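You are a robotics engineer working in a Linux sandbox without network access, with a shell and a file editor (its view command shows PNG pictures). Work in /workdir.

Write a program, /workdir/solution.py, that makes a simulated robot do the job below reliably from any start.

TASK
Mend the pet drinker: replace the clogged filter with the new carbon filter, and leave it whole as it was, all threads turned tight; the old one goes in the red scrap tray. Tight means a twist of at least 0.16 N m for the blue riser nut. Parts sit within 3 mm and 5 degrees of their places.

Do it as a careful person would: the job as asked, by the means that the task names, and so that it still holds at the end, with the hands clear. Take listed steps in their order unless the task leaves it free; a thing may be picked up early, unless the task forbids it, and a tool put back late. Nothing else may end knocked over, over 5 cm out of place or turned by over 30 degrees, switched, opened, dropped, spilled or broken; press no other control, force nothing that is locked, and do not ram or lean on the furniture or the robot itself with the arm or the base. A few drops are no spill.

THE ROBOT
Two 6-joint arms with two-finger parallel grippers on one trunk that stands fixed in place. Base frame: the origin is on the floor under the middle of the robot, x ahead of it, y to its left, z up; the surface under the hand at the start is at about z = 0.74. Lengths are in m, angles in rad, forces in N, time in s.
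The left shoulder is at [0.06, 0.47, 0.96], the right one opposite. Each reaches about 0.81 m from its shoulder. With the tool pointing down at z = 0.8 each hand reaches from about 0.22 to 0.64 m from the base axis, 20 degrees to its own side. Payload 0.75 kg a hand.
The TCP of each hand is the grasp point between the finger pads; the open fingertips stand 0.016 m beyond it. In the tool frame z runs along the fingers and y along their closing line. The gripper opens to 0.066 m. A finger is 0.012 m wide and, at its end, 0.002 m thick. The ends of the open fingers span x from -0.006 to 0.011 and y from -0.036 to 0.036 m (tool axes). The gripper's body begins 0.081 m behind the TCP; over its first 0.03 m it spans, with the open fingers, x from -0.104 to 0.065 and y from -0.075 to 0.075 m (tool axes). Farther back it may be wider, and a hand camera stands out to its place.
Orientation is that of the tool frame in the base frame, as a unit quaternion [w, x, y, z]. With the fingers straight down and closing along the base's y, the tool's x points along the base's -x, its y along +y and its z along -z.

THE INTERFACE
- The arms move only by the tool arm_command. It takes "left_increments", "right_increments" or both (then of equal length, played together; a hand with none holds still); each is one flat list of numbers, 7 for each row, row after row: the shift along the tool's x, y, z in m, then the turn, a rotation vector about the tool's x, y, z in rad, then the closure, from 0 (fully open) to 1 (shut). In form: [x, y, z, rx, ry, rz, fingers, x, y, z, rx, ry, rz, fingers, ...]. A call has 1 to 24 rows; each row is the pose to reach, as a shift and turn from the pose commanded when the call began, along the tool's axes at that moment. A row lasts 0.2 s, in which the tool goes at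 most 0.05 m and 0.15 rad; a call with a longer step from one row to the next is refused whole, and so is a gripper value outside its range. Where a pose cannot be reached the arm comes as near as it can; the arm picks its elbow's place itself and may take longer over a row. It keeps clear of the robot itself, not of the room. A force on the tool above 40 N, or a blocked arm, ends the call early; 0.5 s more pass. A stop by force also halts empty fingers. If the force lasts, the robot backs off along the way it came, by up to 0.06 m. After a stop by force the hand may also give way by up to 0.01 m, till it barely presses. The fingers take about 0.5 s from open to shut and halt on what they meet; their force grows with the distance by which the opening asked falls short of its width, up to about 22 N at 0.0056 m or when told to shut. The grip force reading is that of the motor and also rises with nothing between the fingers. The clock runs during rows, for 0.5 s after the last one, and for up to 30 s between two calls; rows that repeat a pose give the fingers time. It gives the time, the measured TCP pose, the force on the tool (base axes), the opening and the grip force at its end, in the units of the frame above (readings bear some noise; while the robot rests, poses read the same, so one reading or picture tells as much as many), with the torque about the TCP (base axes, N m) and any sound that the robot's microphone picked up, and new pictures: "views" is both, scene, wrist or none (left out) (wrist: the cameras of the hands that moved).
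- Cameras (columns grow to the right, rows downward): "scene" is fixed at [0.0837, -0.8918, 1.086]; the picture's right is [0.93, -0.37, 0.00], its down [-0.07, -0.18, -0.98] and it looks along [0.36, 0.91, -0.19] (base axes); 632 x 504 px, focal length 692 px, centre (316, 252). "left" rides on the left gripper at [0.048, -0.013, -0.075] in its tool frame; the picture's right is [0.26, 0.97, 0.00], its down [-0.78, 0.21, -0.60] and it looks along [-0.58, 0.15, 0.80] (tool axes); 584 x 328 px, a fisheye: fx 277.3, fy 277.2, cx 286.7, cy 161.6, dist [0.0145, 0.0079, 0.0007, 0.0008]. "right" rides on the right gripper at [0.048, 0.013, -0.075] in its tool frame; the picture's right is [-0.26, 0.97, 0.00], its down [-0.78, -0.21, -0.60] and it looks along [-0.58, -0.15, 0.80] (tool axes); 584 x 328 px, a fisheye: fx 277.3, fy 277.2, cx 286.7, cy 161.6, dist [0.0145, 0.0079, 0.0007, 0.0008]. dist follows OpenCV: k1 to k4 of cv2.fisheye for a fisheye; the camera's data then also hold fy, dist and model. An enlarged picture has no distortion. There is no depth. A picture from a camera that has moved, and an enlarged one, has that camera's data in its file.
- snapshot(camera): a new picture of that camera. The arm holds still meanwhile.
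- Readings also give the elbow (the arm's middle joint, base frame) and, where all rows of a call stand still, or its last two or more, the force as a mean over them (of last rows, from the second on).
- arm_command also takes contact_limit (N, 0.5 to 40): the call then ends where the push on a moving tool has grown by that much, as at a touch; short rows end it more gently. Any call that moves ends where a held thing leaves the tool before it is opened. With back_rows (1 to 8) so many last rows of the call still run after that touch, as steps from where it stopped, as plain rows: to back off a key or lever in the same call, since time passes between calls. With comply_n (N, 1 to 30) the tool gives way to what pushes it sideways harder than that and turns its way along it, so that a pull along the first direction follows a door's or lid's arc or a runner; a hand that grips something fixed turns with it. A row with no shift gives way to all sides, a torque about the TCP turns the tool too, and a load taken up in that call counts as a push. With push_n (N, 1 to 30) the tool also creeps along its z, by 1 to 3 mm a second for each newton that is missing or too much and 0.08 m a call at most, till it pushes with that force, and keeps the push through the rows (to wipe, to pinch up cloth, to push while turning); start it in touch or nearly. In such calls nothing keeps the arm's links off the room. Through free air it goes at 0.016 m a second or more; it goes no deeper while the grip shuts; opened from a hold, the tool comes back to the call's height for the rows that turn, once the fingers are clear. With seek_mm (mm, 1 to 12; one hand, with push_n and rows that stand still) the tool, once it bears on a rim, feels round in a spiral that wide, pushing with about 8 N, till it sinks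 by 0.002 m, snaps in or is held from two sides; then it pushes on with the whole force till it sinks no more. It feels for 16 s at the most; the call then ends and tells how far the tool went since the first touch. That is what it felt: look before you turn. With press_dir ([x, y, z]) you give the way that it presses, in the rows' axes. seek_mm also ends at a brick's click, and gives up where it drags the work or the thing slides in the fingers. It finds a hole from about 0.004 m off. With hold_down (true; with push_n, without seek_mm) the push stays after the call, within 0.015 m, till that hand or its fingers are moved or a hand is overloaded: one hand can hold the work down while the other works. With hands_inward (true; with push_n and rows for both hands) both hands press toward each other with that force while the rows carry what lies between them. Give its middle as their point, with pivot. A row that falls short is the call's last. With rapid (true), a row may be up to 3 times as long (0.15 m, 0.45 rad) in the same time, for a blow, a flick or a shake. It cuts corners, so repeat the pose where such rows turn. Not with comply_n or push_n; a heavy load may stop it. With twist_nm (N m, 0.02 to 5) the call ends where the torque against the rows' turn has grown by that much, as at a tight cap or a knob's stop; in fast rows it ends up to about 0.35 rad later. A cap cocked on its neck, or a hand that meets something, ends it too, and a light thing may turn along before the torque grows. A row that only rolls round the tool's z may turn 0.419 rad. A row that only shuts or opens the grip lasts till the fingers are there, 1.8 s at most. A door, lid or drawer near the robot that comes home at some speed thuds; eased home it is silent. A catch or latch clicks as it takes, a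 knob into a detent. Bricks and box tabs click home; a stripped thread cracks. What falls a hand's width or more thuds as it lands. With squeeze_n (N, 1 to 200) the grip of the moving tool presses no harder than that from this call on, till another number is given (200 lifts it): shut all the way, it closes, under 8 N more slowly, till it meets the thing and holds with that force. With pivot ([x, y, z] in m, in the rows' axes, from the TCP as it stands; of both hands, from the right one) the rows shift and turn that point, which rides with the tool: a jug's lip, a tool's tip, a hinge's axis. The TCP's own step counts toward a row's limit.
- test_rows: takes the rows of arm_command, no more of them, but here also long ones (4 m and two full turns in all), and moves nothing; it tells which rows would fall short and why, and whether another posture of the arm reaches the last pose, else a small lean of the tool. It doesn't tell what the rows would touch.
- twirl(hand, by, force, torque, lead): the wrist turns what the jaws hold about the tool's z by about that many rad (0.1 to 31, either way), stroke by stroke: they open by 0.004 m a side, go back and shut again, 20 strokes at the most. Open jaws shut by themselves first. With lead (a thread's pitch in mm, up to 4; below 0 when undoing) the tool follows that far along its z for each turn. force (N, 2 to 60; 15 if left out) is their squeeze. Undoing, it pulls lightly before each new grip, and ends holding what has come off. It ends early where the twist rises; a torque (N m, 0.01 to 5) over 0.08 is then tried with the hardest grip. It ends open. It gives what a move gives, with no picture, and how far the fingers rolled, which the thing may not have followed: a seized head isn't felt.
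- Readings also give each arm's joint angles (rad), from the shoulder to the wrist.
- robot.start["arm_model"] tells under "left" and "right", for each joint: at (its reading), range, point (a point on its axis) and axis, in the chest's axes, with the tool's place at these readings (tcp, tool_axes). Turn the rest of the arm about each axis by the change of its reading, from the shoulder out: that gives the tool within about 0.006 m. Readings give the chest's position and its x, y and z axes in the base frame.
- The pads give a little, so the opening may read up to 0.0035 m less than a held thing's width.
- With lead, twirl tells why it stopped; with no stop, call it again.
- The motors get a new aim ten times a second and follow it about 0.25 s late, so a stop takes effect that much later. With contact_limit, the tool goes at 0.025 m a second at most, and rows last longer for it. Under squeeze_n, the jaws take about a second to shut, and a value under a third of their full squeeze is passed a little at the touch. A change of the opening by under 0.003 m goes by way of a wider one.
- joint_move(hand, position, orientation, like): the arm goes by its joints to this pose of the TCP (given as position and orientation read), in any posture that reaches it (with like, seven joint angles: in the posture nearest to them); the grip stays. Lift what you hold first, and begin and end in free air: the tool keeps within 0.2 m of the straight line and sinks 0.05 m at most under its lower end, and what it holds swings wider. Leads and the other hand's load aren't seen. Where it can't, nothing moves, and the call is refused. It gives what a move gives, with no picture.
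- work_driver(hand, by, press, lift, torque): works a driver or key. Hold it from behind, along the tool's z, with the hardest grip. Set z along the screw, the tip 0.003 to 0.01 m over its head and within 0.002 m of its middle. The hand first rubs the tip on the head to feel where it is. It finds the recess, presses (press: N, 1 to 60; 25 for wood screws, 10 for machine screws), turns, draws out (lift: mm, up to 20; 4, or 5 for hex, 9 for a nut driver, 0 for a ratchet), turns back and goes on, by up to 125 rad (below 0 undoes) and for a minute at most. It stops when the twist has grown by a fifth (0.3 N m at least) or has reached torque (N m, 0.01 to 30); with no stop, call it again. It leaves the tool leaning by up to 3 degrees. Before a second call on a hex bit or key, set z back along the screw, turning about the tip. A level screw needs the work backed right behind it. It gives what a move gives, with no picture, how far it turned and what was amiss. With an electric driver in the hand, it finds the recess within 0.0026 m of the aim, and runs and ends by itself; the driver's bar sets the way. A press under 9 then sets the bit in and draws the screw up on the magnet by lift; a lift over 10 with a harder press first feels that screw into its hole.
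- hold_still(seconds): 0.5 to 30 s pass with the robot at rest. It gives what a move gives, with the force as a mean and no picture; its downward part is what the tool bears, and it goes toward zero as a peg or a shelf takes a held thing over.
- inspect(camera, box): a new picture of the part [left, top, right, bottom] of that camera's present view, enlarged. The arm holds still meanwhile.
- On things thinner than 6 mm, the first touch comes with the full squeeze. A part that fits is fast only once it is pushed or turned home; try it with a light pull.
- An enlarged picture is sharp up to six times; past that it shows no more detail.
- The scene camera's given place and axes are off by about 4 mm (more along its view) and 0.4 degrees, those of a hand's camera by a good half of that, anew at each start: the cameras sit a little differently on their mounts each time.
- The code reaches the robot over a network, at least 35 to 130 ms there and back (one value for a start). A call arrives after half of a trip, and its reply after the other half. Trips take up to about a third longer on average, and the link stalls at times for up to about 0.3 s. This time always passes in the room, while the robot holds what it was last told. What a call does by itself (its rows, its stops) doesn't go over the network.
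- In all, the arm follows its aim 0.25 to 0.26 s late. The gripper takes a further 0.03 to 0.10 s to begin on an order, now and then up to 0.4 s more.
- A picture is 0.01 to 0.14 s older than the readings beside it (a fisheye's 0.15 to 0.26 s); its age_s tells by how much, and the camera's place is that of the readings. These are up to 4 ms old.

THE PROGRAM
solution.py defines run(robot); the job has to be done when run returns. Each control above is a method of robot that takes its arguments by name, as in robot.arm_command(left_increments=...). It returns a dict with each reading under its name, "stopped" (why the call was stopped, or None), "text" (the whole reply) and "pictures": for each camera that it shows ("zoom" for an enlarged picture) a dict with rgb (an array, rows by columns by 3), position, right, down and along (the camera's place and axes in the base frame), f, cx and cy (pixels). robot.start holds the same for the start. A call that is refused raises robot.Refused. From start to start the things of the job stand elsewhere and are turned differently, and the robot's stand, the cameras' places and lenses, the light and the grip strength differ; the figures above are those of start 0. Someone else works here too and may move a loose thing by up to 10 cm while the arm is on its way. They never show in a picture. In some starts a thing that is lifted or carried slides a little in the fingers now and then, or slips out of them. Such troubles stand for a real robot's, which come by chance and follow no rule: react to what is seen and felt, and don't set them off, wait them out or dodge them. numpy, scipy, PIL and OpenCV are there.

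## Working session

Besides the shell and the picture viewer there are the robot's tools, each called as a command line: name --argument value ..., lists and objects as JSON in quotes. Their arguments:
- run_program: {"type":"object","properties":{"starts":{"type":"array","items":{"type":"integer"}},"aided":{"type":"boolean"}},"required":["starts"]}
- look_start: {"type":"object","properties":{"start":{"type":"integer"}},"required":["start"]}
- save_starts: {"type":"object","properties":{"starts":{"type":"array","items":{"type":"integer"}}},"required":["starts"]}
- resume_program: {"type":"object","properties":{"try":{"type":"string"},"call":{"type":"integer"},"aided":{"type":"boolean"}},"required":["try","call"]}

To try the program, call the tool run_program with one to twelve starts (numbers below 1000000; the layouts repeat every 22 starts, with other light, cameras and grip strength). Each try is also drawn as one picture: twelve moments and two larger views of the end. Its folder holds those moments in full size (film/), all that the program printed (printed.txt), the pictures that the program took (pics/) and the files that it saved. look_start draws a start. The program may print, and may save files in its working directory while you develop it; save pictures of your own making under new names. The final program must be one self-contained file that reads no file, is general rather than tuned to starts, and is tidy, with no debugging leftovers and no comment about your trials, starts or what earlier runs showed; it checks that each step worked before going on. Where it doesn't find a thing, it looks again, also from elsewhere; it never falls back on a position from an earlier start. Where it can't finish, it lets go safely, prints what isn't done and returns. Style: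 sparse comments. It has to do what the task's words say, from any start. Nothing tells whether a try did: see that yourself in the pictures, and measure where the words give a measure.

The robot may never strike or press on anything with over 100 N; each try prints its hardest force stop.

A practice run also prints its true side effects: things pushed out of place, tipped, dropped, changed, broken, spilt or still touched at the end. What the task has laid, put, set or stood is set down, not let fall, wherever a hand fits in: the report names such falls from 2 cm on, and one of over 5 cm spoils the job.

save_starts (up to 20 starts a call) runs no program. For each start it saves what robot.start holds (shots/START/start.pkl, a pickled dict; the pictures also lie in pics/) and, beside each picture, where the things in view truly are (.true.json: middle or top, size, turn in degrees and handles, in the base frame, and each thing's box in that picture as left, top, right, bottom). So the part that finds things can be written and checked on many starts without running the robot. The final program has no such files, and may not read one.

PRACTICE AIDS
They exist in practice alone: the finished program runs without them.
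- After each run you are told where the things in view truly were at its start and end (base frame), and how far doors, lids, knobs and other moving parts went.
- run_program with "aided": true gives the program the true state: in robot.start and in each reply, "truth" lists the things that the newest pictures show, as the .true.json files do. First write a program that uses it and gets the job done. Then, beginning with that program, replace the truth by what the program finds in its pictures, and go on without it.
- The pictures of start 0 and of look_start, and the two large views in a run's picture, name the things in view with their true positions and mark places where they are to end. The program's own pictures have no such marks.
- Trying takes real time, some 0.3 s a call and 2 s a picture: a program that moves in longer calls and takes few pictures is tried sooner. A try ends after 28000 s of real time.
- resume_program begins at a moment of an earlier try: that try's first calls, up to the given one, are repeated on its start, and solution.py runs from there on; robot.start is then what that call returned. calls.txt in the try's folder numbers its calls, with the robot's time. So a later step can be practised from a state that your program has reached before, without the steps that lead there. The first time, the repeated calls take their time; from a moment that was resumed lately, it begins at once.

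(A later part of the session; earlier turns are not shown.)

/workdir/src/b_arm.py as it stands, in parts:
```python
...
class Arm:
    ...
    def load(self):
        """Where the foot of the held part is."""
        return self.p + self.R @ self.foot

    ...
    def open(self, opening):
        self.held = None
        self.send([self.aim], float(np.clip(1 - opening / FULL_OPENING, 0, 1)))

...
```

```bash
cd /workdir && cat my/x3.py && cat my/mock.py && ls runs | tail -30
```

```text
def wiggle(arm, place, z0, z1, r0, r1, rows, per, **options):
    R = arm.R; q = arm.q; p0, R0, J = arm.forward(q); offset = p0 - arm.read_p
    J = (J[:3] + np.cross(J[3:].T, R @ arm.foot).T)[:2, 3:5]
    path = []
    for k in np.arange(1, rows + 1):
        u = k / rows
        q = arm.joints_for(at(place, z0 + (z1 - z0) * u) - R @ arm.foot + offset, arm.turn_error @ R0, q)
        a = 2 * np.pi * k / per; r = (r0 + (r1 - r0) * u) * (k < rows)
        w = q.copy(); w[3:5] += np.linalg.solve(J, r * np.array([np.cos(a), np.sin(a)]))
        path.append(w)
    arm.follow(path, touching=True, **options)

def run(robot):
    robot = Spy(robot)
    job = Job(robot); arm = job.left; rng = np.random.default_rng(int(robot.start['left_position'][0] * 1e4))
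    job.search = lambda part, hint, levels=None: at(job.middle + (0, -.3), BOARD)
    job.leans = lambda *a, **k: iter(())
    try:
        job.survey(); job.loose.clear(); job.remove(CAP); res = []
        for trial in range(18):
            part = LEAF
            if not arm.held:
                job.over_tank(); job.grip(arm, part, at(job.tank, part.seat), DOWN); job.stack = [p for p in job.stack if p is not part]
            top = RISER_TOP; R = posture()
            arm.move((at(arm.p, arm.p[2] + top + .011 - arm.load[2]), arm.R), step=0.008)
            view = arm.look(); f = job.in_hand(arm, view); d = job.sight(arm.hide_load(view), DISH, at(job.tank, DISH.seat)); job.note_tank(d)
            if res: res[-1].update(tilt_after=np.degrees(f.axis[:2]), tank_after=job.tank.copy()); pickle.dump(res, open('res.pkl', 'wb'))
            if f.tilt > 4:
                say('REGRIP'); job.park(arm); job.over_tank(); job.take(arm, part); job.loose.pop(part)
                job.travel(arm, at(job.tank, top + .011) - R @ arm.foot, R)
                view = arm.look(); f = job.in_hand(arm, view); d = job.sight(arm.hide_load(view), DISH, at(job.tank, DISH.seat)); job.note_tank(d)
            a = rng.uniform(0, 2 * np.pi); e = rng.uniform(0, 3) * MM * np.array([np.cos(a), np.sin(a)]); kind = trial % 3
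            place = job.tank + e
            arm.settle(at(place, top + 0.005) - R @ arm.foot, R, across=1.2 * MM, height=2.5 * MM)
            o = dict(kind=kind, e=e, tank=job.tank.copy(), tilt=np.degrees(f.axis[:2]), start=arm.load - at(job.tank, top), steps=[])
            if kind == 0:
                for k in range(8):
                    arm.move((at(place, arm.load[2] - 2.2 * MM) - R @ arm.foot, R), step=.002, touching=True)
                    o['steps'].append((arm.load - at(job.tank, top), arm.push))
                    if arm.push > 4 or arm.load[2] < top - .005: break
            elif kind == 1:
                wiggle(arm, place, arm.load[2], top - 0.002, 1.5 * MM, 1.5 * MM, 23, 7); o['steps'].append((arm.load - at(job.tank, top), arm.push))
                if arm.push < 6:
                    wiggle(arm, place, arm.load[2], arm.load[2] - 0.004, 2 * MM, 3.5 * MM, 23, 7); o['steps'].append((arm.load - at(job.tank, top), arm.push))
            else:
                arm.move((at(place, top + MM) - R @ arm.foot, R), step=.002, touching=True); o['steps'].append((arm.load - at(job.tank, top), arm.push))
                arm.told = ''; t = NOW['t']
                arm.command([[0, 0, 0, 0, 0, 0, 1]] * 3, push_n=3, seek_mm=4); arm.aim = arm.q.copy()
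                o['steps'].append((arm.load - at(job.tank, top), arm.push)); o['t'] = NOW['t'] - t; o['text'] = arm.stopped
                arm.command([[0, 0, -.002, 0, 0, 0, 1]])
            res.append(o); say('TRIAL', kind, e * 1e3, [(x * 1e3, F) for x, F in o['steps']])
    except Exception: say(traceback.format_exc()); print(traceback.format_exc()[-300:])
    pickle.dump(LOG, open('log.pkl', 'wb'))
import pickle,json,sys,time,traceback
for f in ('a_geom','b_arm','c_see','d_job'): exec(compile(open('/workdir/src/%s.py'%f).read(),f,'exec'))
np.set_printoptions(precision=3,suppress=True,linewidth=200)
NAMES = {CAP: 'orange spout cap', LEAF: 'green leaf spout', NUT: 'blue riser nut', DISH: 'white drinking dish', SIEVE: 'steel hair sieve', OLD: 'clogged filter', NEW: 'carbon filter', TANK: 'pet drinker tank', TRAY: 'red scrap tray'}
class Mock:
    class Refused(Exception): pass
    def __init__(s,n):
        s.start=pickle.load(open('/workdir/shots/%d/start.pkl'%n,'rb')); s.start['text']=''
        T={}
        for c in('scene','left','right'):
            for t in json.load(open('/workdir/shots/%d/pics/000_%s.true.json'%(n,c)))['things']: T[t['name']]=t
        tank=np.array(T['pet drinker tank']['centre'][:2]); s.pos={}
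        for p in (CAP,LEAF,NUT,DISH,SIEVE,OLD): s.pos[p]=at(tank,p.seat)
        s.pos[TANK]=at(tank,BOARD); s.pos[NEW]=at(T['carbon filter']['centre'],BOARD); s.pos[TRAY]=at(T['red scrap tray']['centre'],BOARD)
        s.k={a:Arm(s,a) for a in('left','right')}; s.aim={a:s.k[a].q.copy() for a in s.k}; s.q={a:s.k[a].q.copy() for a in s.k}
        s.op={a:.066 for a in s.k}; s.held={a:None for a in s.k}; s.t=0; s.n=0; s.pics=0; s.notes=[]; s.log=[]; s.tag=''
        s.turns=0.
    def reply(s,stopped=None):
        r=dict(stopped=stopped,text=s.text,time=s.t); s.n+=1; s.text=''
        for a,k in s.k.items():
            p,R,_=k.forward(s.q[a]); q=np.zeros(7); q[JOINTS]=s.q[a]
            r.update({a+'_joint angles':q,a+'_position':p,a+'_orientation':np.roll(Rotation.from_matrix(R).as_quat(),1),a+'_opening':s.op[a],a+'_ft_force':[0,0,s.f.get(a,0)],a+'_ft_torque':[0,0,s.tz]})
        return r
    f={}; tz=0; text=''
    def note(s,x):
        if x not in s.notes: s.notes.append(x)
    def arm_command(s,**kw):
        a='left' if 'left_increments' in kw else 'right'; k=s.k[a]; rows=np.reshape(kw[a+'_increments'],(-1,7))
        assert 1<=len(rows)<=24
        p0,R0,_=k.forward(s.aim[a]); lp,lR=p0,R0; stopped=None; s.f={}; s.tz=0
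        for r in rows:
            p,R=p0+R0@r[:3],R0@rot(r[3:6]); rv=rotvec(lR.T@R)
            assert np.linalg.norm(p-lp)<=.0501,('step',np.linalg.norm(p-lp))
            assert np.linalg.norm(rv)<=.1501 or (np.hypot(*rv[:2])<1e-6 and abs(rv[2])<.419),('turn',rv)
            assert 0<=r[6]<=1
            lp,lR=p,R; s.aim[a]=k.joints_for(p,R,s.aim[a]); j7=s.q[a][5]
            s.q[a]=np.clip(s.q[a],s.aim[a]-PLAY,s.aim[a]+PLAY); s.t+=.2
            p1,R1,_=k.forward(s.q[a])
            if np.linalg.norm(k.forward(s.aim[a])[0]-p)>.003: s.note('short %s %s'%(a,s.tag))
            want=(1-r[6])*.066; h=s.held[a]
            if h and want>h[0].hub+.002:
                part=h[0]; P=s.pos[part]
                if flat(P,s.pos[TANK])<.006: s.pos[part]=at(s.pos[TANK],part.seat if part is not NUT else NUT.seat+np.clip(s.turns*LEAD,0,THREAD))
                else:
                    if P[2]-BOARD>.008: s.note('drop %s %.3f'%(part.name,P[2]-BOARD))
                    s.pos[part]=at(P,TRAY_FLOOR if flat(P,s.pos[TRAY])<.03 else BOARD)
                s.held[a]=h=None
            if not h and want<.01:
                c=[(abs(P[2]+part.tips-(p1+R1[:,2]*TIP)[2]),i,part) for i,(part,P) in enumerate(s.pos.items()) if part.hub and flat(P,p1)<.008]
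                if c and min(c)[0]<.006: part=min(c)[2]; s.held[a]=h=(part,R1.T@(s.pos[part]-p1))
            s.op[a]=h[0].hub if h else want
            if h:
                s.pos[h[0]]=p1+R1@h[1]
                floor=(h[0].seat+(s.turns*LEAD if h[0] is NUT else 0)) if flat(p1,s.pos[TANK])<.02 else TRAY_FLOOR if flat(p1,s.pos[TRAY])<.03 else BOARD
                s.f={a:max(0,floor-s.pos[h[0]][2])*3000}
                if h[0] is CAP and s.f[a]>8: s.text='heard: snap'
                if h[0] is NUT and flat(p1,s.pos[TANK])<.01:
                    s.turns=min(s.turns+s.q[a][5]-j7,THREAD/LEAD)
                    if s.turns<0:
                        s.turns=0; s.tz=.5
                        if 'twist_nm' in kw: stopped='twist'; break
            pts=hand_points(s.op[a])@R1.T+p1
            for part,P in s.pos.items():
                if h and part is h[0]: continue
                top=P[2]+(part.height if part is TANK or part is TRAY else part.tips-.002)
                d=np.linalg.norm(pts[:,:2]-P[:2],axis=1)
                hit=(d<part.radius)&(pts[:,2]<top)&(d>(.068 if part is TRAY else .02))
                if hit.any() and flat(p1,P)>.02: s.note('hand hits %s in %s'%(part.name,s.tag))
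                if h and flat(P,s.pos[h[0]])>.012 and flat(P,s.pos[h[0]])<part.radius+h[0].radius and s.pos[h[0]][2]<P[2]+part.height: s.note('%s hits %s in %s'%(h[0].name,part.name,s.tag))
            o='left' if a=='right' else 'right'; d=flat(p1,s.k[o].forward(s.q[o])[0])
            if d<.2: s.note('hands close in %s'%s.tag)
        s.t+=.7
        return s.reply(stopped)
    def inspect(s,camera,box):
        s.pics+=1; s.t+=.3; s.n+=1; z=2.
        b=np.array(box); L=s.k[camera].lens; ang=lambda u,c: np.tan((u-c)/277.)
        f=584/(ang(b[2],L.c[0])-ang(b[0],L.c[0]))
        return dict(text='',pictures=dict(zoom=dict(rgb=np.zeros((380,584,3),np.uint8),right=[1,0,0],down=[0,1,0],along=[0,0,1],position=[0,0,0],f=f,cx=-ang(b[0],L.c[0])*f,cy=-ang(b[1],L.c[1])*f)))
def see(view,part,near,spread=.015,rise=.012):
    P=M.pos[part]; uv=view.project(P+circle(part.radius*.8,0,16))
    vis=(uv>0).all(1)&(uv<view.grey.shape[::-1]).all(1)
    if flat(P,near)<spread+.005 and abs(P[2]-near[2])<rise and vis.mean()>.5: return Sighting(np.r_[P,0,0,0],1)
    M.note('miss %s in %s'%(part.name,M.tag))
Arm.find_mount=lambda s:None
_p=Job.persist
def persist(s,step,part):
    M.tag=step.__name__+' '+part.name; _p(s,step,part); M.log.append('%s%s %d'%(part.name[:4],np.round((M.pos[part]-M.pos[TANK])[:2]*1e3).astype(int).tolist(),M.t))
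Job.persist=persist
for n in ([int(x) for x in sys.argv[1:]] or range(22)):
    M=Mock(n); t=time.process_time(); print('==',n,'tank',M.pos[TANK][:2],'new',(M.pos[NEW]-M.pos[TANK])[:2])
    try: run(M)
    except Exception as e: print(M.tag); traceback.print_exc(limit=-3,file=sys.stdout)
    print('  ',' '.join(M.log)); print('   calls',M.n,'pics',M.pics,'t %.0f cpu %.0f'%(M.t,time.process_time()-t),M.notes)
013_start16
013_start19
013_start3
013_start9
014_start0
014_start16
014_start19
014_start9
015_start10
015_start11
015_start13
015_start14
015_start15
015_start18
015_start2
015_start20
015_start21
015_start4
015_start7
015_start8
016_start19
016_start21
017_start13
017_start14
017_start15
017_start2
017_start20
017_start21
017_start7
017_start8
```

```bash
cd /workdir && cat my/res3.py; grep -h 'TRIAL 1' runs/017_*/trace.txt | cut -c1-200 | head -60
```

```text
import pickle,glob,numpy as np,sys
np.set_printoptions(precision=1,suppress=True,linewidth=200)
R=[]
for r in sorted(glob.glob('runs/%s/res.pkl'%sys.argv[1])):
    for o in pickle.load(open(r,'rb')):
        if 'tilt_after' in o: o['run']=r.split('start')[1][:-8]; R.append(o)
for kind in (0,1,2):
    print('kind',kind)
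    L=[o for o in R if o['kind']==kind]
    def key(o):
        if kind==0:
            pre=[x for x,F in [(o['start'],0)]+o['steps'] if x[2]>-.0005 and F<3]; return np.hypot(*pre[-1][:2]) if pre else 0,pre[-1] if pre else o['start']
        return np.hypot(*o['e']),np.r_[o['e'],0]
    for o in sorted(L,key=lambda o:key(o)[0]):
        x,F=o['steps'][-1]; ok=x[2]<-.0045 or (x[2]<-.003 and F<3)
        print(' %2s %s r %.1f'%(o['run'],'in ' if ok else 'BLK',key(o)[0]*1e3),key(o)[1][:2]*1e3,'end',x*1e3,'F',[F for _,F in o['steps']][-2:],'tilt %.0f'%np.linalg.norm(o['tilt_after']-o['tilt']),'tank %.1f'%(1e3*np.linalg.norm(o['tank_after']-o['tank'])),'%.0fs'%o['t'] if kind==2 else '')
 54   84 TRIAL 1 [ 0.4 -0.1] [(array([ 0.6,  0.5, -0.4]), -0.9), (array([-1. , -0.1, -7. ]), 0.1)]
 80  124 TRIAL 1 [-0.3  2. ] [(array([-0. ,  2.8, -2.1]), 1.5), (array([-0.6,  0.9, -6.1]), -1.2)]
106  179 TRIAL 1 [ 0.1 -0.4] [(array([-0.3,  0.2, -2.6]), -0.4), (array([-0.7,  0.3, -7.6]), -2.4)]
130  232 TRIAL 1 [ 0.  -0.5] [(array([ 1.5, -1. ,  2.6]), 0.2), (array([-0.8,  0.1, -2.6]), 0.7)]
159  285 TRIAL 1 [0.1 0.1] [(array([-0.4,  0.9, -5.3]), 0.2), (array([ -0.5,   1. , -10.6]), 0.0)]
182  337 TRIAL 1 [-0.5 -1.7] [(array([-0.1, -1.6, -0.4]), -0.1), (array([-1.2, -0.6, -1.2]), -0.9)]
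 41   72 TRIAL 1 [-0.  0.] [(array([-1. ,  2. , -1.7]), -0.9), (array([-0.5, -0.8, -4.1]), 1.6)]
 62  123 TRIAL 1 [ 0.9 -0.4] [(array([-0.4,  0. , -1.4]), -0.3), (array([-0.4, -0.7, -5.2]), 0.1)]
 85  176 TRIAL 1 [-0.8  1.7] [(array([-1.3,  2.2, -1.9]), 1.7), (array([-1. ,  0.7, -6.1]), 0.7)]
123  258 TRIAL 1 [ 0.7 -0.4] [(array([-0.6,  0.1, -4. ]), 0.7), (array([-0.5,  0.3, -8.5]), -1.5)]
170  335 TRIAL 1 [-0.4 -1.9] [(array([-0.5, -1.9, -2.2]), 2.3), (array([-0.2, -1.1, -6.9]), 1.8)]
195  377 TRIAL 1 [ 0.4 -1.6] [(array([ 1.3, -2. , -0.6]), 0.3), (array([-0.1, -0.9, -4.9]), 0.3)]
 49   72 TRIAL 1 [-0.1 -0.1] [(array([ 0.8,  0.7, -1.3]), 1.0), (array([-0.7, -1.7, -2.5]), 0.5)]
 69  118 TRIAL 1 [ 1.3 -0.9] [(array([ 0.3,  1.5, -3. ]), -1.7), (array([-0.5, -0.7, -7.8]), 0.5)]
 90  152 TRIAL 1 [ 0.4 -0.1] [(array([ 1.5,  1.3, -2.8]), 1.8), (array([ -0.6,  -0.7, -10.4]), 0.8)]
134  222 TRIAL 1 [2.1 1.2] [(array([-0.3,  0.7, -2.7]), 0.4), (array([ 2. ,  0.7, -7.3]), -1.7)]
183  312 TRIAL 1 [-1.4 -1.9] [(array([-1.3,  1. , -1.9]), 0.4), (array([-0.5, -0.2, -7.7]), 0.7)]
205  362 TRIAL 1 [ 1.8 -0.9] [(array([ 0.9, -0.1, -8.2]), 1.2), (array([  0.3,  -0.4, -17.9]), 2.0)]
 42   66 TRIAL 1 [ 0.2 -0.1] [(array([ 0.3,  0.5, -2.6]), 0.1), (array([-0.6, -0. , -7.8]), 0.0)]
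 67  120 TRIAL 1 [-1.5  1.4] [(array([-1. ,  0.9, -1.1]), 0.2), (array([-0.5,  0.8, -4.2]), -0.8)]
 88  168 TRIAL 1 [ 1.5 -1.5] [(array([ 1.3,  0.3, -5.1]), -0.2), (array([ -0. ,  -0.3, -11.3]), 0.0)]
114  213 TRIAL 1 [2.  0.2] [(array([ 1.1,  0.4, -2.9]), 1.1), (array([ 1. ,  0.8, -6.4]), -0.2)]
132  259 TRIAL 1 [1. 1.] [(array([ 1.3,  2.7, -0.7]), 0.5), (array([-0.3, -0.4, -4.2]), 0.5)]
157  304 TRIAL 1 [ 0.4 -0.1] [(array([ 0.3, -1.5, -2.5]), 1.2), (array([ 0.1,  0.4, -7.9]), 1.0)]
 38   59 TRIAL 1 [-0.  -1.3] [(array([ 0.8,  0.6, -5.2]), -1.3), (array([ -0.7,   0.2, -15.4]), 0.3)]
 58  106 TRIAL 1 [-1.1 -0.2] [(array([-0.9,  0.6, -8.8]), -0.2), (array([ -1.2,   0.5, -20.4]), 1.2)]
 85  160 TRIAL 1 [-2.2 -0.7] [(array([-2.4,  0.4, -1.4]), -1.3), (array([-1.3,  0.3, -7.2]), -2.7)]
127  241 TRIAL 1 [-1.7  0. ] [(array([-0. , -0.2, -1.7]), 0.1), (array([-0.5,  0.5, -9.8]), 0.0)]
151  293 TRIAL 1 [-0.2 -0.1] [(array([-0.3,  0.4, -2.9]), -1.4), (array([ -0.1,   0.8, -11.6]), 1.1)]
 52   78 TRIAL 1 [0.7 2.2] [(array([1.7, 1.7, 0.9]), 0.4), (array([1.3, 3. , 1.8]), -0.8)]
 76  128 TRIAL 1 [0.9 1.2] [(array([1.5, 1.2, 0.8]), -0.1), (array([ 0.1, -0.4, -0.1]), 0.0)]
101  181 TRIAL 1 [-2.4  0.4] [(array([-1. ,  2.5,  0.3]), -0.8), (array([-1.1,  1.1, -5.4]), -2.9)]
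130  238 TRIAL 1 [0.4 0.6] [(array([-0.7,  2.4,  1.6]), -1.4), (array([-1.2,  2.1, -1. ]), 0.8)]
160  297 TRIAL 1 [-1.2  1.6] [(array([-2.1,  4. ,  2.1]), -0.7), (array([-2.5,  3.5, -0.2]), -0.4)]
186  338 TRIAL 1 [-1.3 -0.4] [(array([-1.4, -0.1, -3.2]), -0.2), (array([-1.2,  0.6, -7.8]), -1.3)]
 71  105 TRIAL 1 [1.  1.1] [(array([-0.7,  0.5, -9.1]), -0.8), (array([  0.2,   1. , -20.1]), 0.5)]
 99  153 TRIAL 1 [ 2.1 -2.1] [(array([ 3.7, -2.8, -0.3]), 3.7), (array([ 3. , -2.4, -1.5]), 3.8)]
162  268 TRIAL 1 [-0.1 -0.5] [(array([-0.3, -0.4, -5.3]), 0.5), (array([ -0.1,   0.6, -14.5]), -1.5)]
208  339 TRIAL 1 [0.3 0.4] [(array([-0.6,  1.1, -2.5]), -0.4), (array([ 1.7,  0.6, -3. ]), 1.4)]
269  437 TRIAL 1 [ 1.4 -0.6] [(array([ 0.4, -0.7, -6.7]), -1.5), (array([  0.5,   0.1, -16.8]), 1.2)]
293  488 TRIAL 1 [0.9 1.7] [(array([ 0.7,  1. , -4.9]), 0.1), (array([ 0.5,  0.9, -9.7]), 0.3)]
 41   66 TRIAL 1 [ 1.  -0.3] [(array([ 1.8, -0.8, -1.2]), 0.1), (array([ 0. , -0.8, -6.2]), 0.8)]
 65  119 TRIAL 1 [1.1 0.3] [(array([ 1.8,  0.3, -1.6]), 1.4), (array([ 0.2, -0.8, -6. ]), 0.6)]
 90  160 TRIAL 1 [-0.9 -1. ] [(array([-1.4, -0.8, -2.7]), 2.6), (array([-0.7,  0.3, -8.2]), 1.2)]
116  215 TRIAL 1 [-0.  -0.2] [(array([-1. ,  0.7, -4.5]), 0.4), (array([-1.2,  0.4, -9.2]), 0.1)]
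140  253 TRIAL 1 [ 0.  -0.4] [(array([ 1.8,  0.3, -2.8]), 1.7), (array([ 0. , -0.8, -7.2]), 0.4)]
168  311 TRIAL 1 [0.1 2.2] [(array([ 1.2,  1.3, -2. ]), 2.4), (array([-0.3,  0.9, -5.9]), 1.8)]
```

```bash
cd /workdir && cat my/ins.py; grep -n -A28 'slip_on cap' runs/015_start2/trace.txt | cut -c1-190 | head -70
```

```text
import pickle,glob,re,sys,numpy as np
np.set_printoptions(precision=1,suppress=True)
for r in sorted(glob.glob('runs/%s/trace.txt'%sys.argv[1])):
    L=open(r).read().split('\n')
    for i,l in enumerate(L):
        m=re.search(r'  slip_on (\w+)',l)
        if not m or 'TROUBLE' in l: continue
        out=[]; last=None
        for k in L[i+1:]:
            if 'let_go' in k or 'TROUBLE' in k or 'press_cap' in k: break
            g=re.search(r'\. l (\d+) \[(.*?)\] .*F \[(.*?)\]',k)
            if g:
                p=np.array(g[2].split(),float); F=eval(g[3])
                if last is not None and int(g[1])>=5 and p[2]<last[2]-5 and last[2]>905 and np.hypot(*(p-last)[:2])<8 and last[2]-p[2]<26:
                    u=(p[:2]-[60,470]); u/=np.linalg.norm(u); d=p-last
                    out.append('%s dr %.1f dt %.1f dz %.0f F %.0f'%('BLK' if F[2]>4 else 'in ',d[:2]@u,u[0]*d[1]-u[1]*d[0],d[2],F[2]))
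                last=p
        print(r[5:-10],m[1].ljust(6),' | '.join(out))
671:499  814   slip_on cap 
672-500  820       . l 20 [431.1 103.2 921.6] j7 0.77 op 20.7 F [-4.3, 3.7, -0.3] Tz -0.02
673-501  820     see cap [429.8 103.7 901.5] (array([-0.1,  0.1,  0.1]), array([ 0., -0.]), 'yaw -12.7 sup 1.00') ([0.429, 0.103, 0.911], -90.0, 2) 0.2s
674-501  820     see dish [430.6 100.2 843. ] (array([-0.4, -0.1,  0. ]), array([-0. ,  0.2]), 'yaw 9.2 sup 0.93') ([0.43, 0.1, 0.851], -94.0, 0) 0.1s
675-502  821       . l 2 [433.3 100.9 922. ] j7 0.77 op 20.7 F [-3.4, 3.5, -0.4] Tz 0.05
676-503  822       . l 2 [431.7  99.8 921.9] j7 0.77 op 20.7 F [-2.6, 2.3, 0.1] Tz 0.05
677-504  824       . l 5 [435.7  97.  913. ] j7 0.77 op 20.7 F [2.1, -0.7, 12.7] Tz 0.03
678-505  825       . l 4 [437.7  95.7 920.4] j7 0.76 op 20.7 F [-2.2, 2.2, -0.7] Tz 0.01
679-506  825     see cap [436.4  96.  900.3] (array([-0., -0.,  0.]), array([ 0., -0.]), 'yaw -4.8 sup 0.98') ([0.436, 0.095, 0.91], -91.0, 8) 0.2s
680-506  825     see dish [430.2 100.1 843. ] (array([ 0.8,  0.4, -0.1]), array([-0.2,  0.1]), 'yaw 9.2 sup 0.81') ([0.43, 0.1, 0.851], -94.0, 0) 0.1s
681-507  826       . l 2 [433.  100.  918.9] j7 0.76 op 20.7 F [4.7, -3.4, 0.4] Tz 0.04
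682-508  828       . l 5 [433.9  99.4 911.7] j7 0.76 op 20.7 F [0.5, 0.1, 5.1] Tz 0.04
683-509  829       . l 4 [435.   99.5 925.4] j7 0.76 op 20.7 F [-0.5, 0.5, -2.3] Tz 0.02
684-510  829     see cap [433.5  99.8 905.4] (array([0., 0., 0.]), array([0., 0.]), 'yaw 0.0 sup 0.98') ([0.434, 0.099, 0.915], -91.0, 9) 0.1s
685-510  829     see dish [431.  100.5 843. ] (array([-0.5, -0.4,  0.1]), array([-0.1,  0.2]), 'yaw 9.1 sup 1.00') ([0.43, 0.1, 0.851], -94.0, 0) 0.1s
686-511  831       . l 6 [435.7  99.1 912.5] j7 0.76 op 20.7 F [-0.2, 0.8, 7.4] Tz 0.05
687-512  833       . l 4 [434.8  99.4 922.6] j7 0.76 op 20.7 F [0.7, 0.3, -0.9] Tz 0.0
688-513  833     see cap [433.4  99.6 902.6] (array([0., 0., 0.]), array([0., 0.]), 'yaw 0.0 sup 0.98') ([0.433, 0.099, 0.912], -91.0, 9) 0.2s
689-513  833     see dish [430.4 100.1 843. ] (array([0.5, 0.3, 0.4]), array([-0.1,  0.1]), 'yaw 9.2 sup 0.94') ([0.43, 0.1, 0.851], -94.0, 0) 0.1s
690-514  834       . l 2 [431.  101.6 922. ] j7 0.76 op 20.7 F [4.7, -4.4, 0.3] Tz -0.04
691-515  835       . l 2 [429.  101.7 922.1] j7 0.77 op 20.7 F [1.6, -1.3, 0.1] Tz -0.09
692-516  836       . l 2 [429.1 101.3 923.3] j7 0.77 op 20.7 F [-1.8, 0.4, -1.3] Tz 0.04
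693-517  837       . l 2 [429.1 101.1 923.5] j7 0.77 op 20.7 F [-1.4, 1.1, -1.4] Tz 0.07
694-518  839       . l 5 [432.3  97.8 913.9] j7 0.77 op 20.7 F [0.5, 1.4, 4.2] Tz 0.06
695-519  840       . l 4 [434.   95.8 927.2] j7 0.76 op 20.7 F [-3.1, 3.9, -0.8] Tz 0.01
696-520  840     see cap [432.7  95.8 907.2] (array([0., 0., 0.]), array([0., 0.]), 'yaw 0.0 sup 0.98') ([0.432, 0.096, 0.917], -92.0, 8) 0.2s
697-520  840     see dish [430.9 100.4 843. ] (array([ 0. , -0.6,  2.1]), array([-0.1,  0.1]), 'yaw 9.2 sup 1.00') ([0.43, 0.1, 0.851], -94.0, 0) 0.1s
698-521  841       . l 2 [432.7 101.1 927. ] j7 0.76 op 20.7 F [4.6, -5.4, 0.0] Tz 0.03
699-522  843       . l 6 [432.2 101.1 909.5] j7 0.75 op 20.7 F [-0.9, 0.1, 1.2] Tz 0.02
```

```bash
cd /workdir && grep -l 'left the tool' runs/*/trace.txt runs/*/printed.txt 2>/dev/null; for r in 013_start9 015_start18 017_start20; do echo == $r; grep -B9 -A6 'left the tool' runs/$r/trace.txt | cut -c1-220 | head -40; done
```

```text
runs/013_start9/trace.txt
runs/017_start20/trace.txt
runs/008_start0/printed.txt
== 013_start9
439  709       . l 5 [468.  383.5 781.9] j7 0.26 op 43.3 F [-0.6, -0.3, 1.1] Tz -0.04
440  711       . l 3 [469.8 383.  774.5] j7 0.26 op 43.3 F [-2.0, 0.6, 1.1] Tz -0.04
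441  712       . l 2 [469.7 383.1 774.6] j7 0.26 op 43.3 F [-1.4, 0.1, 0.0] Tz 0.02
442  713       . l 2 [469.7 383.6 774.6] j7 0.26 op 43.3 F [-1.2, 0.4, -0.1] Tz 0.05
443  714       . l 1 [468.9 384.8 774.5] j7 0.25 op 22.7 F [-2.6, 0.2, 0.4] Tz -0.07
444  715       . l 4 [468.  385.4 794.4] j7 0.25 op 22.7 F [-0.5, -0.2, -2.3] Tz 0.02
445  715     see leaf [468.6 384.6 768.1] (array([-0.8,  0.9,  1.8]), array([1.8, 2.3]), 'yaw -4.0 sup 1.00') ([0.468, 0.387, 0.776], -89.0, 0) 0.1s
445  715   slip_on leaf
446  715     see leaf [467.8 385.5 769.8] (array([ 0. ,  0. , -0.1]), array([1.6, 2.3]), 'yaw -4.1 sup 0.98') ([0.468, 0.387, 0.776], -89.0, 0) 0.2s
447  719    !! stopped in row 13 (left hand): the held thing left the tool; the commanded pose is now the measured one heard: thud
447  719       . l 15 [514.6 234.2 924. ] j7 0.47 op 0.0 F [5.6, -1.7, -0.3] Tz 0.06
447  719   TROUBLE in slip_on the leaf slipped out of the fingers
447  719 TROUBLE in fit the leaf slipped out of the fingers
447  719 recover leaf
448  720       . l 1 [514.3 234.7 923.5] j7 0.47 op 30.0 F [4.7, -3.1, 0.2] Tz 0.02
449  721       . l 2 [512.4 235.9 938.5] j7 0.47 op 30.0 F [0.9, -0.5, -2.3] Tz -0.01
== 015_start18
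== 017_start20
154  296       . l 2 [430.6  49.7 922.4] j7 0.86 op 22.2 F [4.8, -5.9, 1.2] Tz 0.05
155  297       . l 3 [430.4  50.1 918.9] j7 0.86 op 22.2 F [4.9, -6.6, 0.0] Tz -0.01
156  316    !! None the left tool went since the first touch: [-0.0017, 0.0033, 0.0005]
156  316       . l 3 [429.7  54.3 899.5] j7 0.86 op 22.1 F [9.0, -10.0, 2.9] Tz -0.01
157  316       . l 1 [429.5  54.4 899.6] j7 0.87 op 22.1 F [7.2, -7.6, 1.0] Tz -0.04
157  316 TRIAL 2 [-0.  -0.1] [(array([-0.8, -0.6, -0.6]), 0.0), (array([ -0.9,   2.7, -20. ]), 2.9)]
158  318       . l 5 [425.4  60.  925.5] j7 0.87 op 22.1 F [1.6, 0.4, -1.9] Tz 0.03
159  318     see leaf [426.5  60.2 901. ] (array([ 0.4, -0. , -1.1]), array([-1.5,  0.4]), 'yaw -14.9 sup 0.96') ([0.424, 0.06, 0.907], -102.0, 3) 0.2s
159  318     see dish [432.2  51.1 843. ] (array([-0.1,  0.1, -0.2]), array([0.2, 0. ]), 'yaw 13.7 sup 1.00') ([0.43, 0.051, 0.851], -89.0, 0) 0.1s
160  320    !! stopped in row 2 (left hand): the held thing left the tool; the commanded pose is now the measured one 
160  320       . l 2 [427.4  49.4 927.8] j7 0.86 op 0.0 F [4.2, -4.4, 1.2] Tz 0.01
160  320 Traceback (most recent call last):
  File "solution.py", line 1295, in run
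    arm.settle(at(place, top + 0.005) - R @ arm.foot, R, across=1.2 * MM, height=2.5 * MM)
    ~~~~~~~~~~^^^^^^^^^^^^^^^^^^^^^^^^^^^^^^^^^^^^^^^^^^^^^^^^^^^^^^^^^^^^^^^^^^^^^^^^^^^^
  File "solution.py", line 310, in settle
```

```bash
cd /workdir && grep -n -B8 -A60 'slipped' runs/015_start18/trace.txt | cut -c1-200 | head -90; grep -B12 -A3 'left the tool' runs/008_start0/printed.txt | cut -c1-220 | head -40
```

```text
162-119  217     see dish [429.8 150.6 848. ] (array([-0. , -0. , -4.6]), array([-0., -0.]), 'yaw 12.9 sup 1.00') ([0.428, 0.154, 0.852], -88.0, 0) 0.1s
163-119  217   grip left dish [0.43, 0.151, 0.843] 
164-120  220       . l 6 [429.6 150.4 872.9] j7 0.76 op 47.0 F [-0.3, 0.1, 1.2] Tz 0.0
165-121  221       . l 3 [428.8 151.  866.6] j7 0.76 op 47.0 F [0.1, 0.7, 2.0] Tz -0.01
166-122  222       . l 2 [430.  151.5 866.6] j7 0.76 op 47.0 F [-1.2, -0.6, 1.2] Tz 0.02
167-123  223       . l 1 [429.7 150.4 866.2] j7 0.76 op 26.9 F [0.3, -0.9, 7.3] Tz 0.04
168-124  224       . l 4 [429.5 150.1 870.1] j7 0.76 op 26.9 F [0.6, -0.2, -2.8] Tz 0.05
169-125  227       . l 8 [425.9 154.3 909.5] j7 0.75 op 11.7 F [0.9, -0.7, -13.8] Tz 0.04
170:125  227 TROUBLE in remove the dish slipped out of the fingers
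171-125  227 free_hand
172-126  228       . l 1 [430.4 150.5 930.2] j7 0.75 op 29.4 F [-0.2, -0.1, -2.2] Tz 0.02
173-127  229       . l 2 [430. 151. 933.] j7 0.75 op 29.4 F [0.5, 0.3, -2.0] Tz 0.02
174-127  229   locate dish
175-127  229   over_tank
176-128  230       . l 6 [430.7 150.9 934.3] j7 0.75 op 65.7 F [-2.7, 3.4, -0.5] Tz -0.05
177-129  230     see tank [429.8 150.6 749. ] None ([0.42, 0.161, 0.822], -89.0, 0) 0.1s
178-129  230   search tank [0.43, 0.151]
179-130  233       . l 7 [388.6 149.8 949.4] j7 0.82 op 65.7 F [3.7, -4.1, 0.3] Tz -0.02
180-131  233     see tank [429.8 150.6 749. ] None ([0.42, 0.161, 0.822], -89.0, 0) 0.1s
181-132  235       . l 6 [371.2 149.8 949.4] j7 0.85 op 65.7 F [1.5, -3.1, 0.0] Tz -0.04
182-133  235     see tank [412.1 148.5 749. ] None ([0.42, 0.161, 0.822], -89.0, 0) 0.1s
183-134  237       . l 9 [477.7 159.5 948.9] j7 0.67 op 65.7 F [-3.6, 3.4, -0.7] Tz 0.02
184-135  237     see tank [532.1 148.5 749. ] None ([0.42, 0.161, 0.822], -89.0, 0) 0.1s
185-136  241       . l 14 [242.8 150.3 949.9] j7 1.11 op 65.7 F [2.0, -3.7, -0.2] Tz -0.05
186-137  241     see tank [282.1 148.5 749. ] None ([0.42, 0.161, 0.822], -89.0, 0) 0.2s
187-138  245       . l 13 [372.4 325.6 948.4] j7 0.48 op 65.7 F [-2.1, 0.5, -0.1] Tz 0.05
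188-139  245     see tank [412.1 328.5 749. ] None ([0.42, 0.161, 0.822], -89.0, 0) 0.2s
189-140  248       . l 10 [301.7 418.7 969.4] j7 0.26 op 65.7 F [2.4, -0.9, 0.5] Tz 0.07
190-141  252       . r 19 [359.4 -48.3 947.4] j7 0.96 op 66.1 F [-2.8, -5.2, -1.3] Tz 0.05
191-142  252     see tank [412.1 -31.5 749. ] None ([0.42, 0.161, 0.822], -89.0, 0) 0.2s
192-143  257       . r 19 [ 298.9 -418.3  975.3] j7 0.19 op 66.1 F [2.3, 0.9, 0.9] Tz -0.04
193-144  260       . l 13 [491.3 329.9 944.6] j7 0.35 op 65.7 F [-3.6, 1.6, -1.1] Tz -0.02
194-145  260     see tank [532.1 328.5 749. ] None ([0.42, 0.161, 0.822], -89.0, 0) 0.2s
195-146  264       . l 13 [299.9 418.2 971. ] j7 0.27 op 65.7 F [2.6, -1.2, 1.2] Tz 0.02
196-147  268       . r 18 [ 425.  -100.3  948.9] j7 0.80 op 66.1 F [-3.0, -3.5, -1.1] Tz 0.03
197-148  268     see tank [532.1 -31.5 749. ] None ([0.42, 0.161, 0.822], -89.0, 0) 0.2s
198-149  273       . r 18 [ 299.5 -420.5  971. ] j7 0.17 op 66.1 F [2.6, 0.1, -0.4] Tz -0.03
199-150  275       . l 9 [242.9 331.  948.2] j7 0.73 op 65.7 F [-0.1, 0.0, 0.8] Tz -0.03
200-151  275     see tank [282.1 328.5 749. ] None ([0.42, 0.161, 0.822], -89.0, 0) 0.1s
201-152  278       . l 9 [298.  417.  967.4] j7 0.27 op 65.7 F [-1.5, 0.7, -0.9] Tz 0.03
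202-153  282       . r 19 [251.6 -33.1 945.7] j7 1.18 op 66.1 F [-1.4, -3.8, -1.2] Tz 0.05
203-154  282     see tank [282.1 -31.5 749. ] None ([0.42, 0.161, 0.822], -89.0, 0) 0.2s
204-155  287       . r 19 [ 297.4 -419.6  972.1] j7 0.17 op 66.1 F [3.0, 1.6, 1.5] Tz -0.06
205-156  290       . l 10 [371.5 507.9 948.7] j7 -0.10 op 65.7 F [-1.8, -0.4, 0.7] Tz 0.06
206-157  290     see tank [412.1 508.5 749. ] None ([0.42, 0.161, 0.822], -89.0, 0) 0.2s
207-158  293       . l 10 [298.4 421.8 968.6] j7 0.27 op 65.7 F [2.8, -0.2, 0.4] Tz -0.02
208-159  296       . r 13 [ 374.2 -212.6  950.5] j7 0.69 op 66.1 F [-2.4, -1.6, -0.4] Tz 0.02
209-160  296     see tank [ 412.1 -211.5  749. ] None ([0.42, 0.161, 0.822], -89.0, 0) 0.1s
210-161  299       . r 13 [ 298.1 -417.4  974.3] j7 0.20 op 66.1 F [2.7, 1.4, 0.0] Tz -0.04
211-162  303       . l 13 [493.4 506.6 945.6] j7 -0.07 op 65.7 F [-3.0, 0.0, -0.6] Tz 0.06
212-163  303     see tank [532.1 508.5 749. ] None ([0.42, 0.161, 0.822], -89.0, 0) 0.1s
213-164  306       . l 13 [301.3 422.2 969.9] j7 0.27 op 65.7 F [3.2, 0.9, 1.5] Tz -0.03
214-165  310       . r 16 [ 494.4 -214.2  946.6] j7 0.54 op 66.1 F [-4.6, -3.1, 0.1] Tz 0.02
215-166  310     see tank [ 532.1 -211.5  749. ] None ([0.42, 0.161, 0.822], -89.0, 0) 0.1s
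216-167  314       . r 16 [ 299.9 -419.7  974.2] j7 0.19 op 66.1 F [2.9, 1.2, 0.6] Tz -0.06
217-168  317       . l 9 [241.5 506.5 950. ] j7 -0.16 op 65.7 F [2.9, 0.1, 0.2] Tz 0.06
218-169  317     see tank [282.1 508.5 749. ] None ([0.42, 0.161, 0.822], -89.0, 0) 0.1s
219-170  319       . l 9 [300.8 420.8 964.6] j7 0.26 op 65.7 F [-2.7, 0.7, -0.7] Tz -0.04
220-171  323       . r 13 [ 243.8 -212.5  950.5] j7 0.98 op 66.1 F [-1.0, -2.1, -0.8] Tz 0.02
221-172  323     see tank [ 282.1 -211.5  749. ] None ([0.42, 0.161, 0.822], -89.0, 0) 0.1s
222-172  323   TROUBLE in search the tank is nowhere to be seen
223-172  323   TROUBLE in over_tank the tank is nowhere to be seen
224-172  323   TROUBLE in locate the tank is nowhere to be seen
225-172  323 free_hand
226-173  324       . r 1 [ 243.9 -212.3  950.6] j7 0.98 op 66.1 F [-1.6, -3.1, -0.6] Tz 0.05
227-174  325       . r 2 [ 244.  -212.1  951.6] j7 0.98 op 66.1 F [0.1, 1.6, 0.5] Tz 0.08
228-175  328       . r 13 [ 296.6 -420.   972.9] j7 0.18 op 66.1 F [0.5, 1.1, -2.6] Tz 0.01
tank [430.2  52.6 843. ] [ 2.1 -1.7 -0. ] [ 0.   0.  -1.5]
  4 hover          t6 [-3.8 -2.6  0.5] [ 0.   0.4 -0.1] op 66.1 F [-4.5, 5.2, -1.2] play [ 4.9 13.   8.   7.   1.5  4. ]
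 10   settled 6    t12 [-0.3  0.3 -0.7] [ 0.2  0.1 -0.2] op 66.1 F [0.2, -0.9, -1.2] play [ 5.  11.4  7.4  1.2  1.   4.7]
[429.8  52.8 844.4] 0.057586990719226024
 12 cap            t14 [0.1 0.2 1. ] [-0.2  0.1 -0.2] op 46.0 F [-1.3, 0.8, 0.3] play [ 5.  11.4  7.4  1.2  1.   4.7]
 14   settled 2    t16 [ 0.1  0.  -0.8] [-0.  -0.2  0.2] op 46.0 F [0.8, -0.4, 1.3] play [ 5.  11.4  7.4  1.4  1.   4.4]
[429.7  52.8 843.3] 0.04480202481234232
 17 gripped        t17 [-0.   0.1 -1.3] [-0.  -0.2  0.2] op 21.0 F [2.1, -1.4, 4.4] play [ 5.  11.4  7.4  1.4  1.   4.4]
   [20 arm_command] None heard: pop
 20 pull           t18 [-0.9 -0.2  7. ] [ 0.1  0.3 -0.2] op 21.0 F [0.6, 0.3, -1.5] play [ 5.  11.4  7.4  1.4  1.   4.4]
 21 pull           t19 [-0.8 -0.4 20.1] [ 0.   0.3 -0.2] op 21.0 F [0.1, -0.5, -2.3] play [ 5.  11.4  7.4  1.4  1.   4.4]
 22 lifted         t20 [428.   51.3 946.8] [ 0.   0.1 -0.1] op 21.0 F [-4.3, 5.6, -1.0] play [ 5.  11.4  7.4  1.4  1.   4.4]
   [25 arm_command] stopped in row 2 (left hand): the held thing left the tool; the commanded pose is now the measured one stopped in row 2 (left hand): the held thing left the tool; the commanded pose is now the measure
 25 over           t24 [ 0.6 -0.4  6.5] [-0.3 -0.3 -0.1] op 0.1 F [-1.3, 1.0, 5.7] play [ 5.  11.4  7.4  1.4  1.   2.9]
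   [28 arm_command] stopped in row 2 (left hand): the force on the tool passed its limit at 47 N (the readings are from after the stop); the commanded pose is now the measured one stops so far: 1, the hardest at 47 N / s
   [29 arm_command] None stops so far: 1, the hardest at 47 N
```

```bash
cd /workdir && cat > my/zerr.py <<'E'
import pickle,glob,sys,numpy as np
H={'cap':.0085,'nut':.0065,'leaf':.007,'dish':.0085,'sieve':.011,'new filter':.011,'clogged filter':.011}
D={}
for r in sorted(glob.glob('runs/%s/log.pkl'%sys.argv[1])):
    for e in pickle.load(open(r,'rb')):
        for a in e['asks']:
            if a['found'] and a['truth'] and a['part'] in H and a['spread']<.007:
                D.setdefault(a['part'],[]).append(((a['found']['p'][2]+H[a['part']]-a['truth']['centre'][2])*1e3,a['found']['tilt']))
for k,v in D.items():
    v=np.array(v); print(k,len(v),np.percentile(v[:,0],[0,5,50,95,100]).round(1),'tilt',np.percentile(v[:,1],[50,95,100]).round(1))
E
python3 my/zerr.py '015_*'
```

```text
cap 16 [-0.2  0.4  1.2  5.9 11.2] tilt [0.  0.1 0.1]
leaf 14 [-1.2 -1.  -0.6 -0.4 -0.3] tilt [0.7 1.  1. ]
nut 126 [-1.8 -0.6  0.4  1.8  3. ] tilt [0.  0.1 0.2]
dish 15 [-0.6 -0.6 -0.3  0.1  0.4] tilt [0.1 0.3 0.3]
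sieve 13 [0.6 0.6 0.7 1.1 1.2] tilt [0.4 0.6 0.6]
clogged filter 6 [-0.6 -0.6 -0.4 -0.2 -0.2] tilt [0.6 0.7 0.7]
new filter 4 [-0.5 -0.5 -0.4 -0.1 -0.1] tilt [0.6 0.7 0.7]
```

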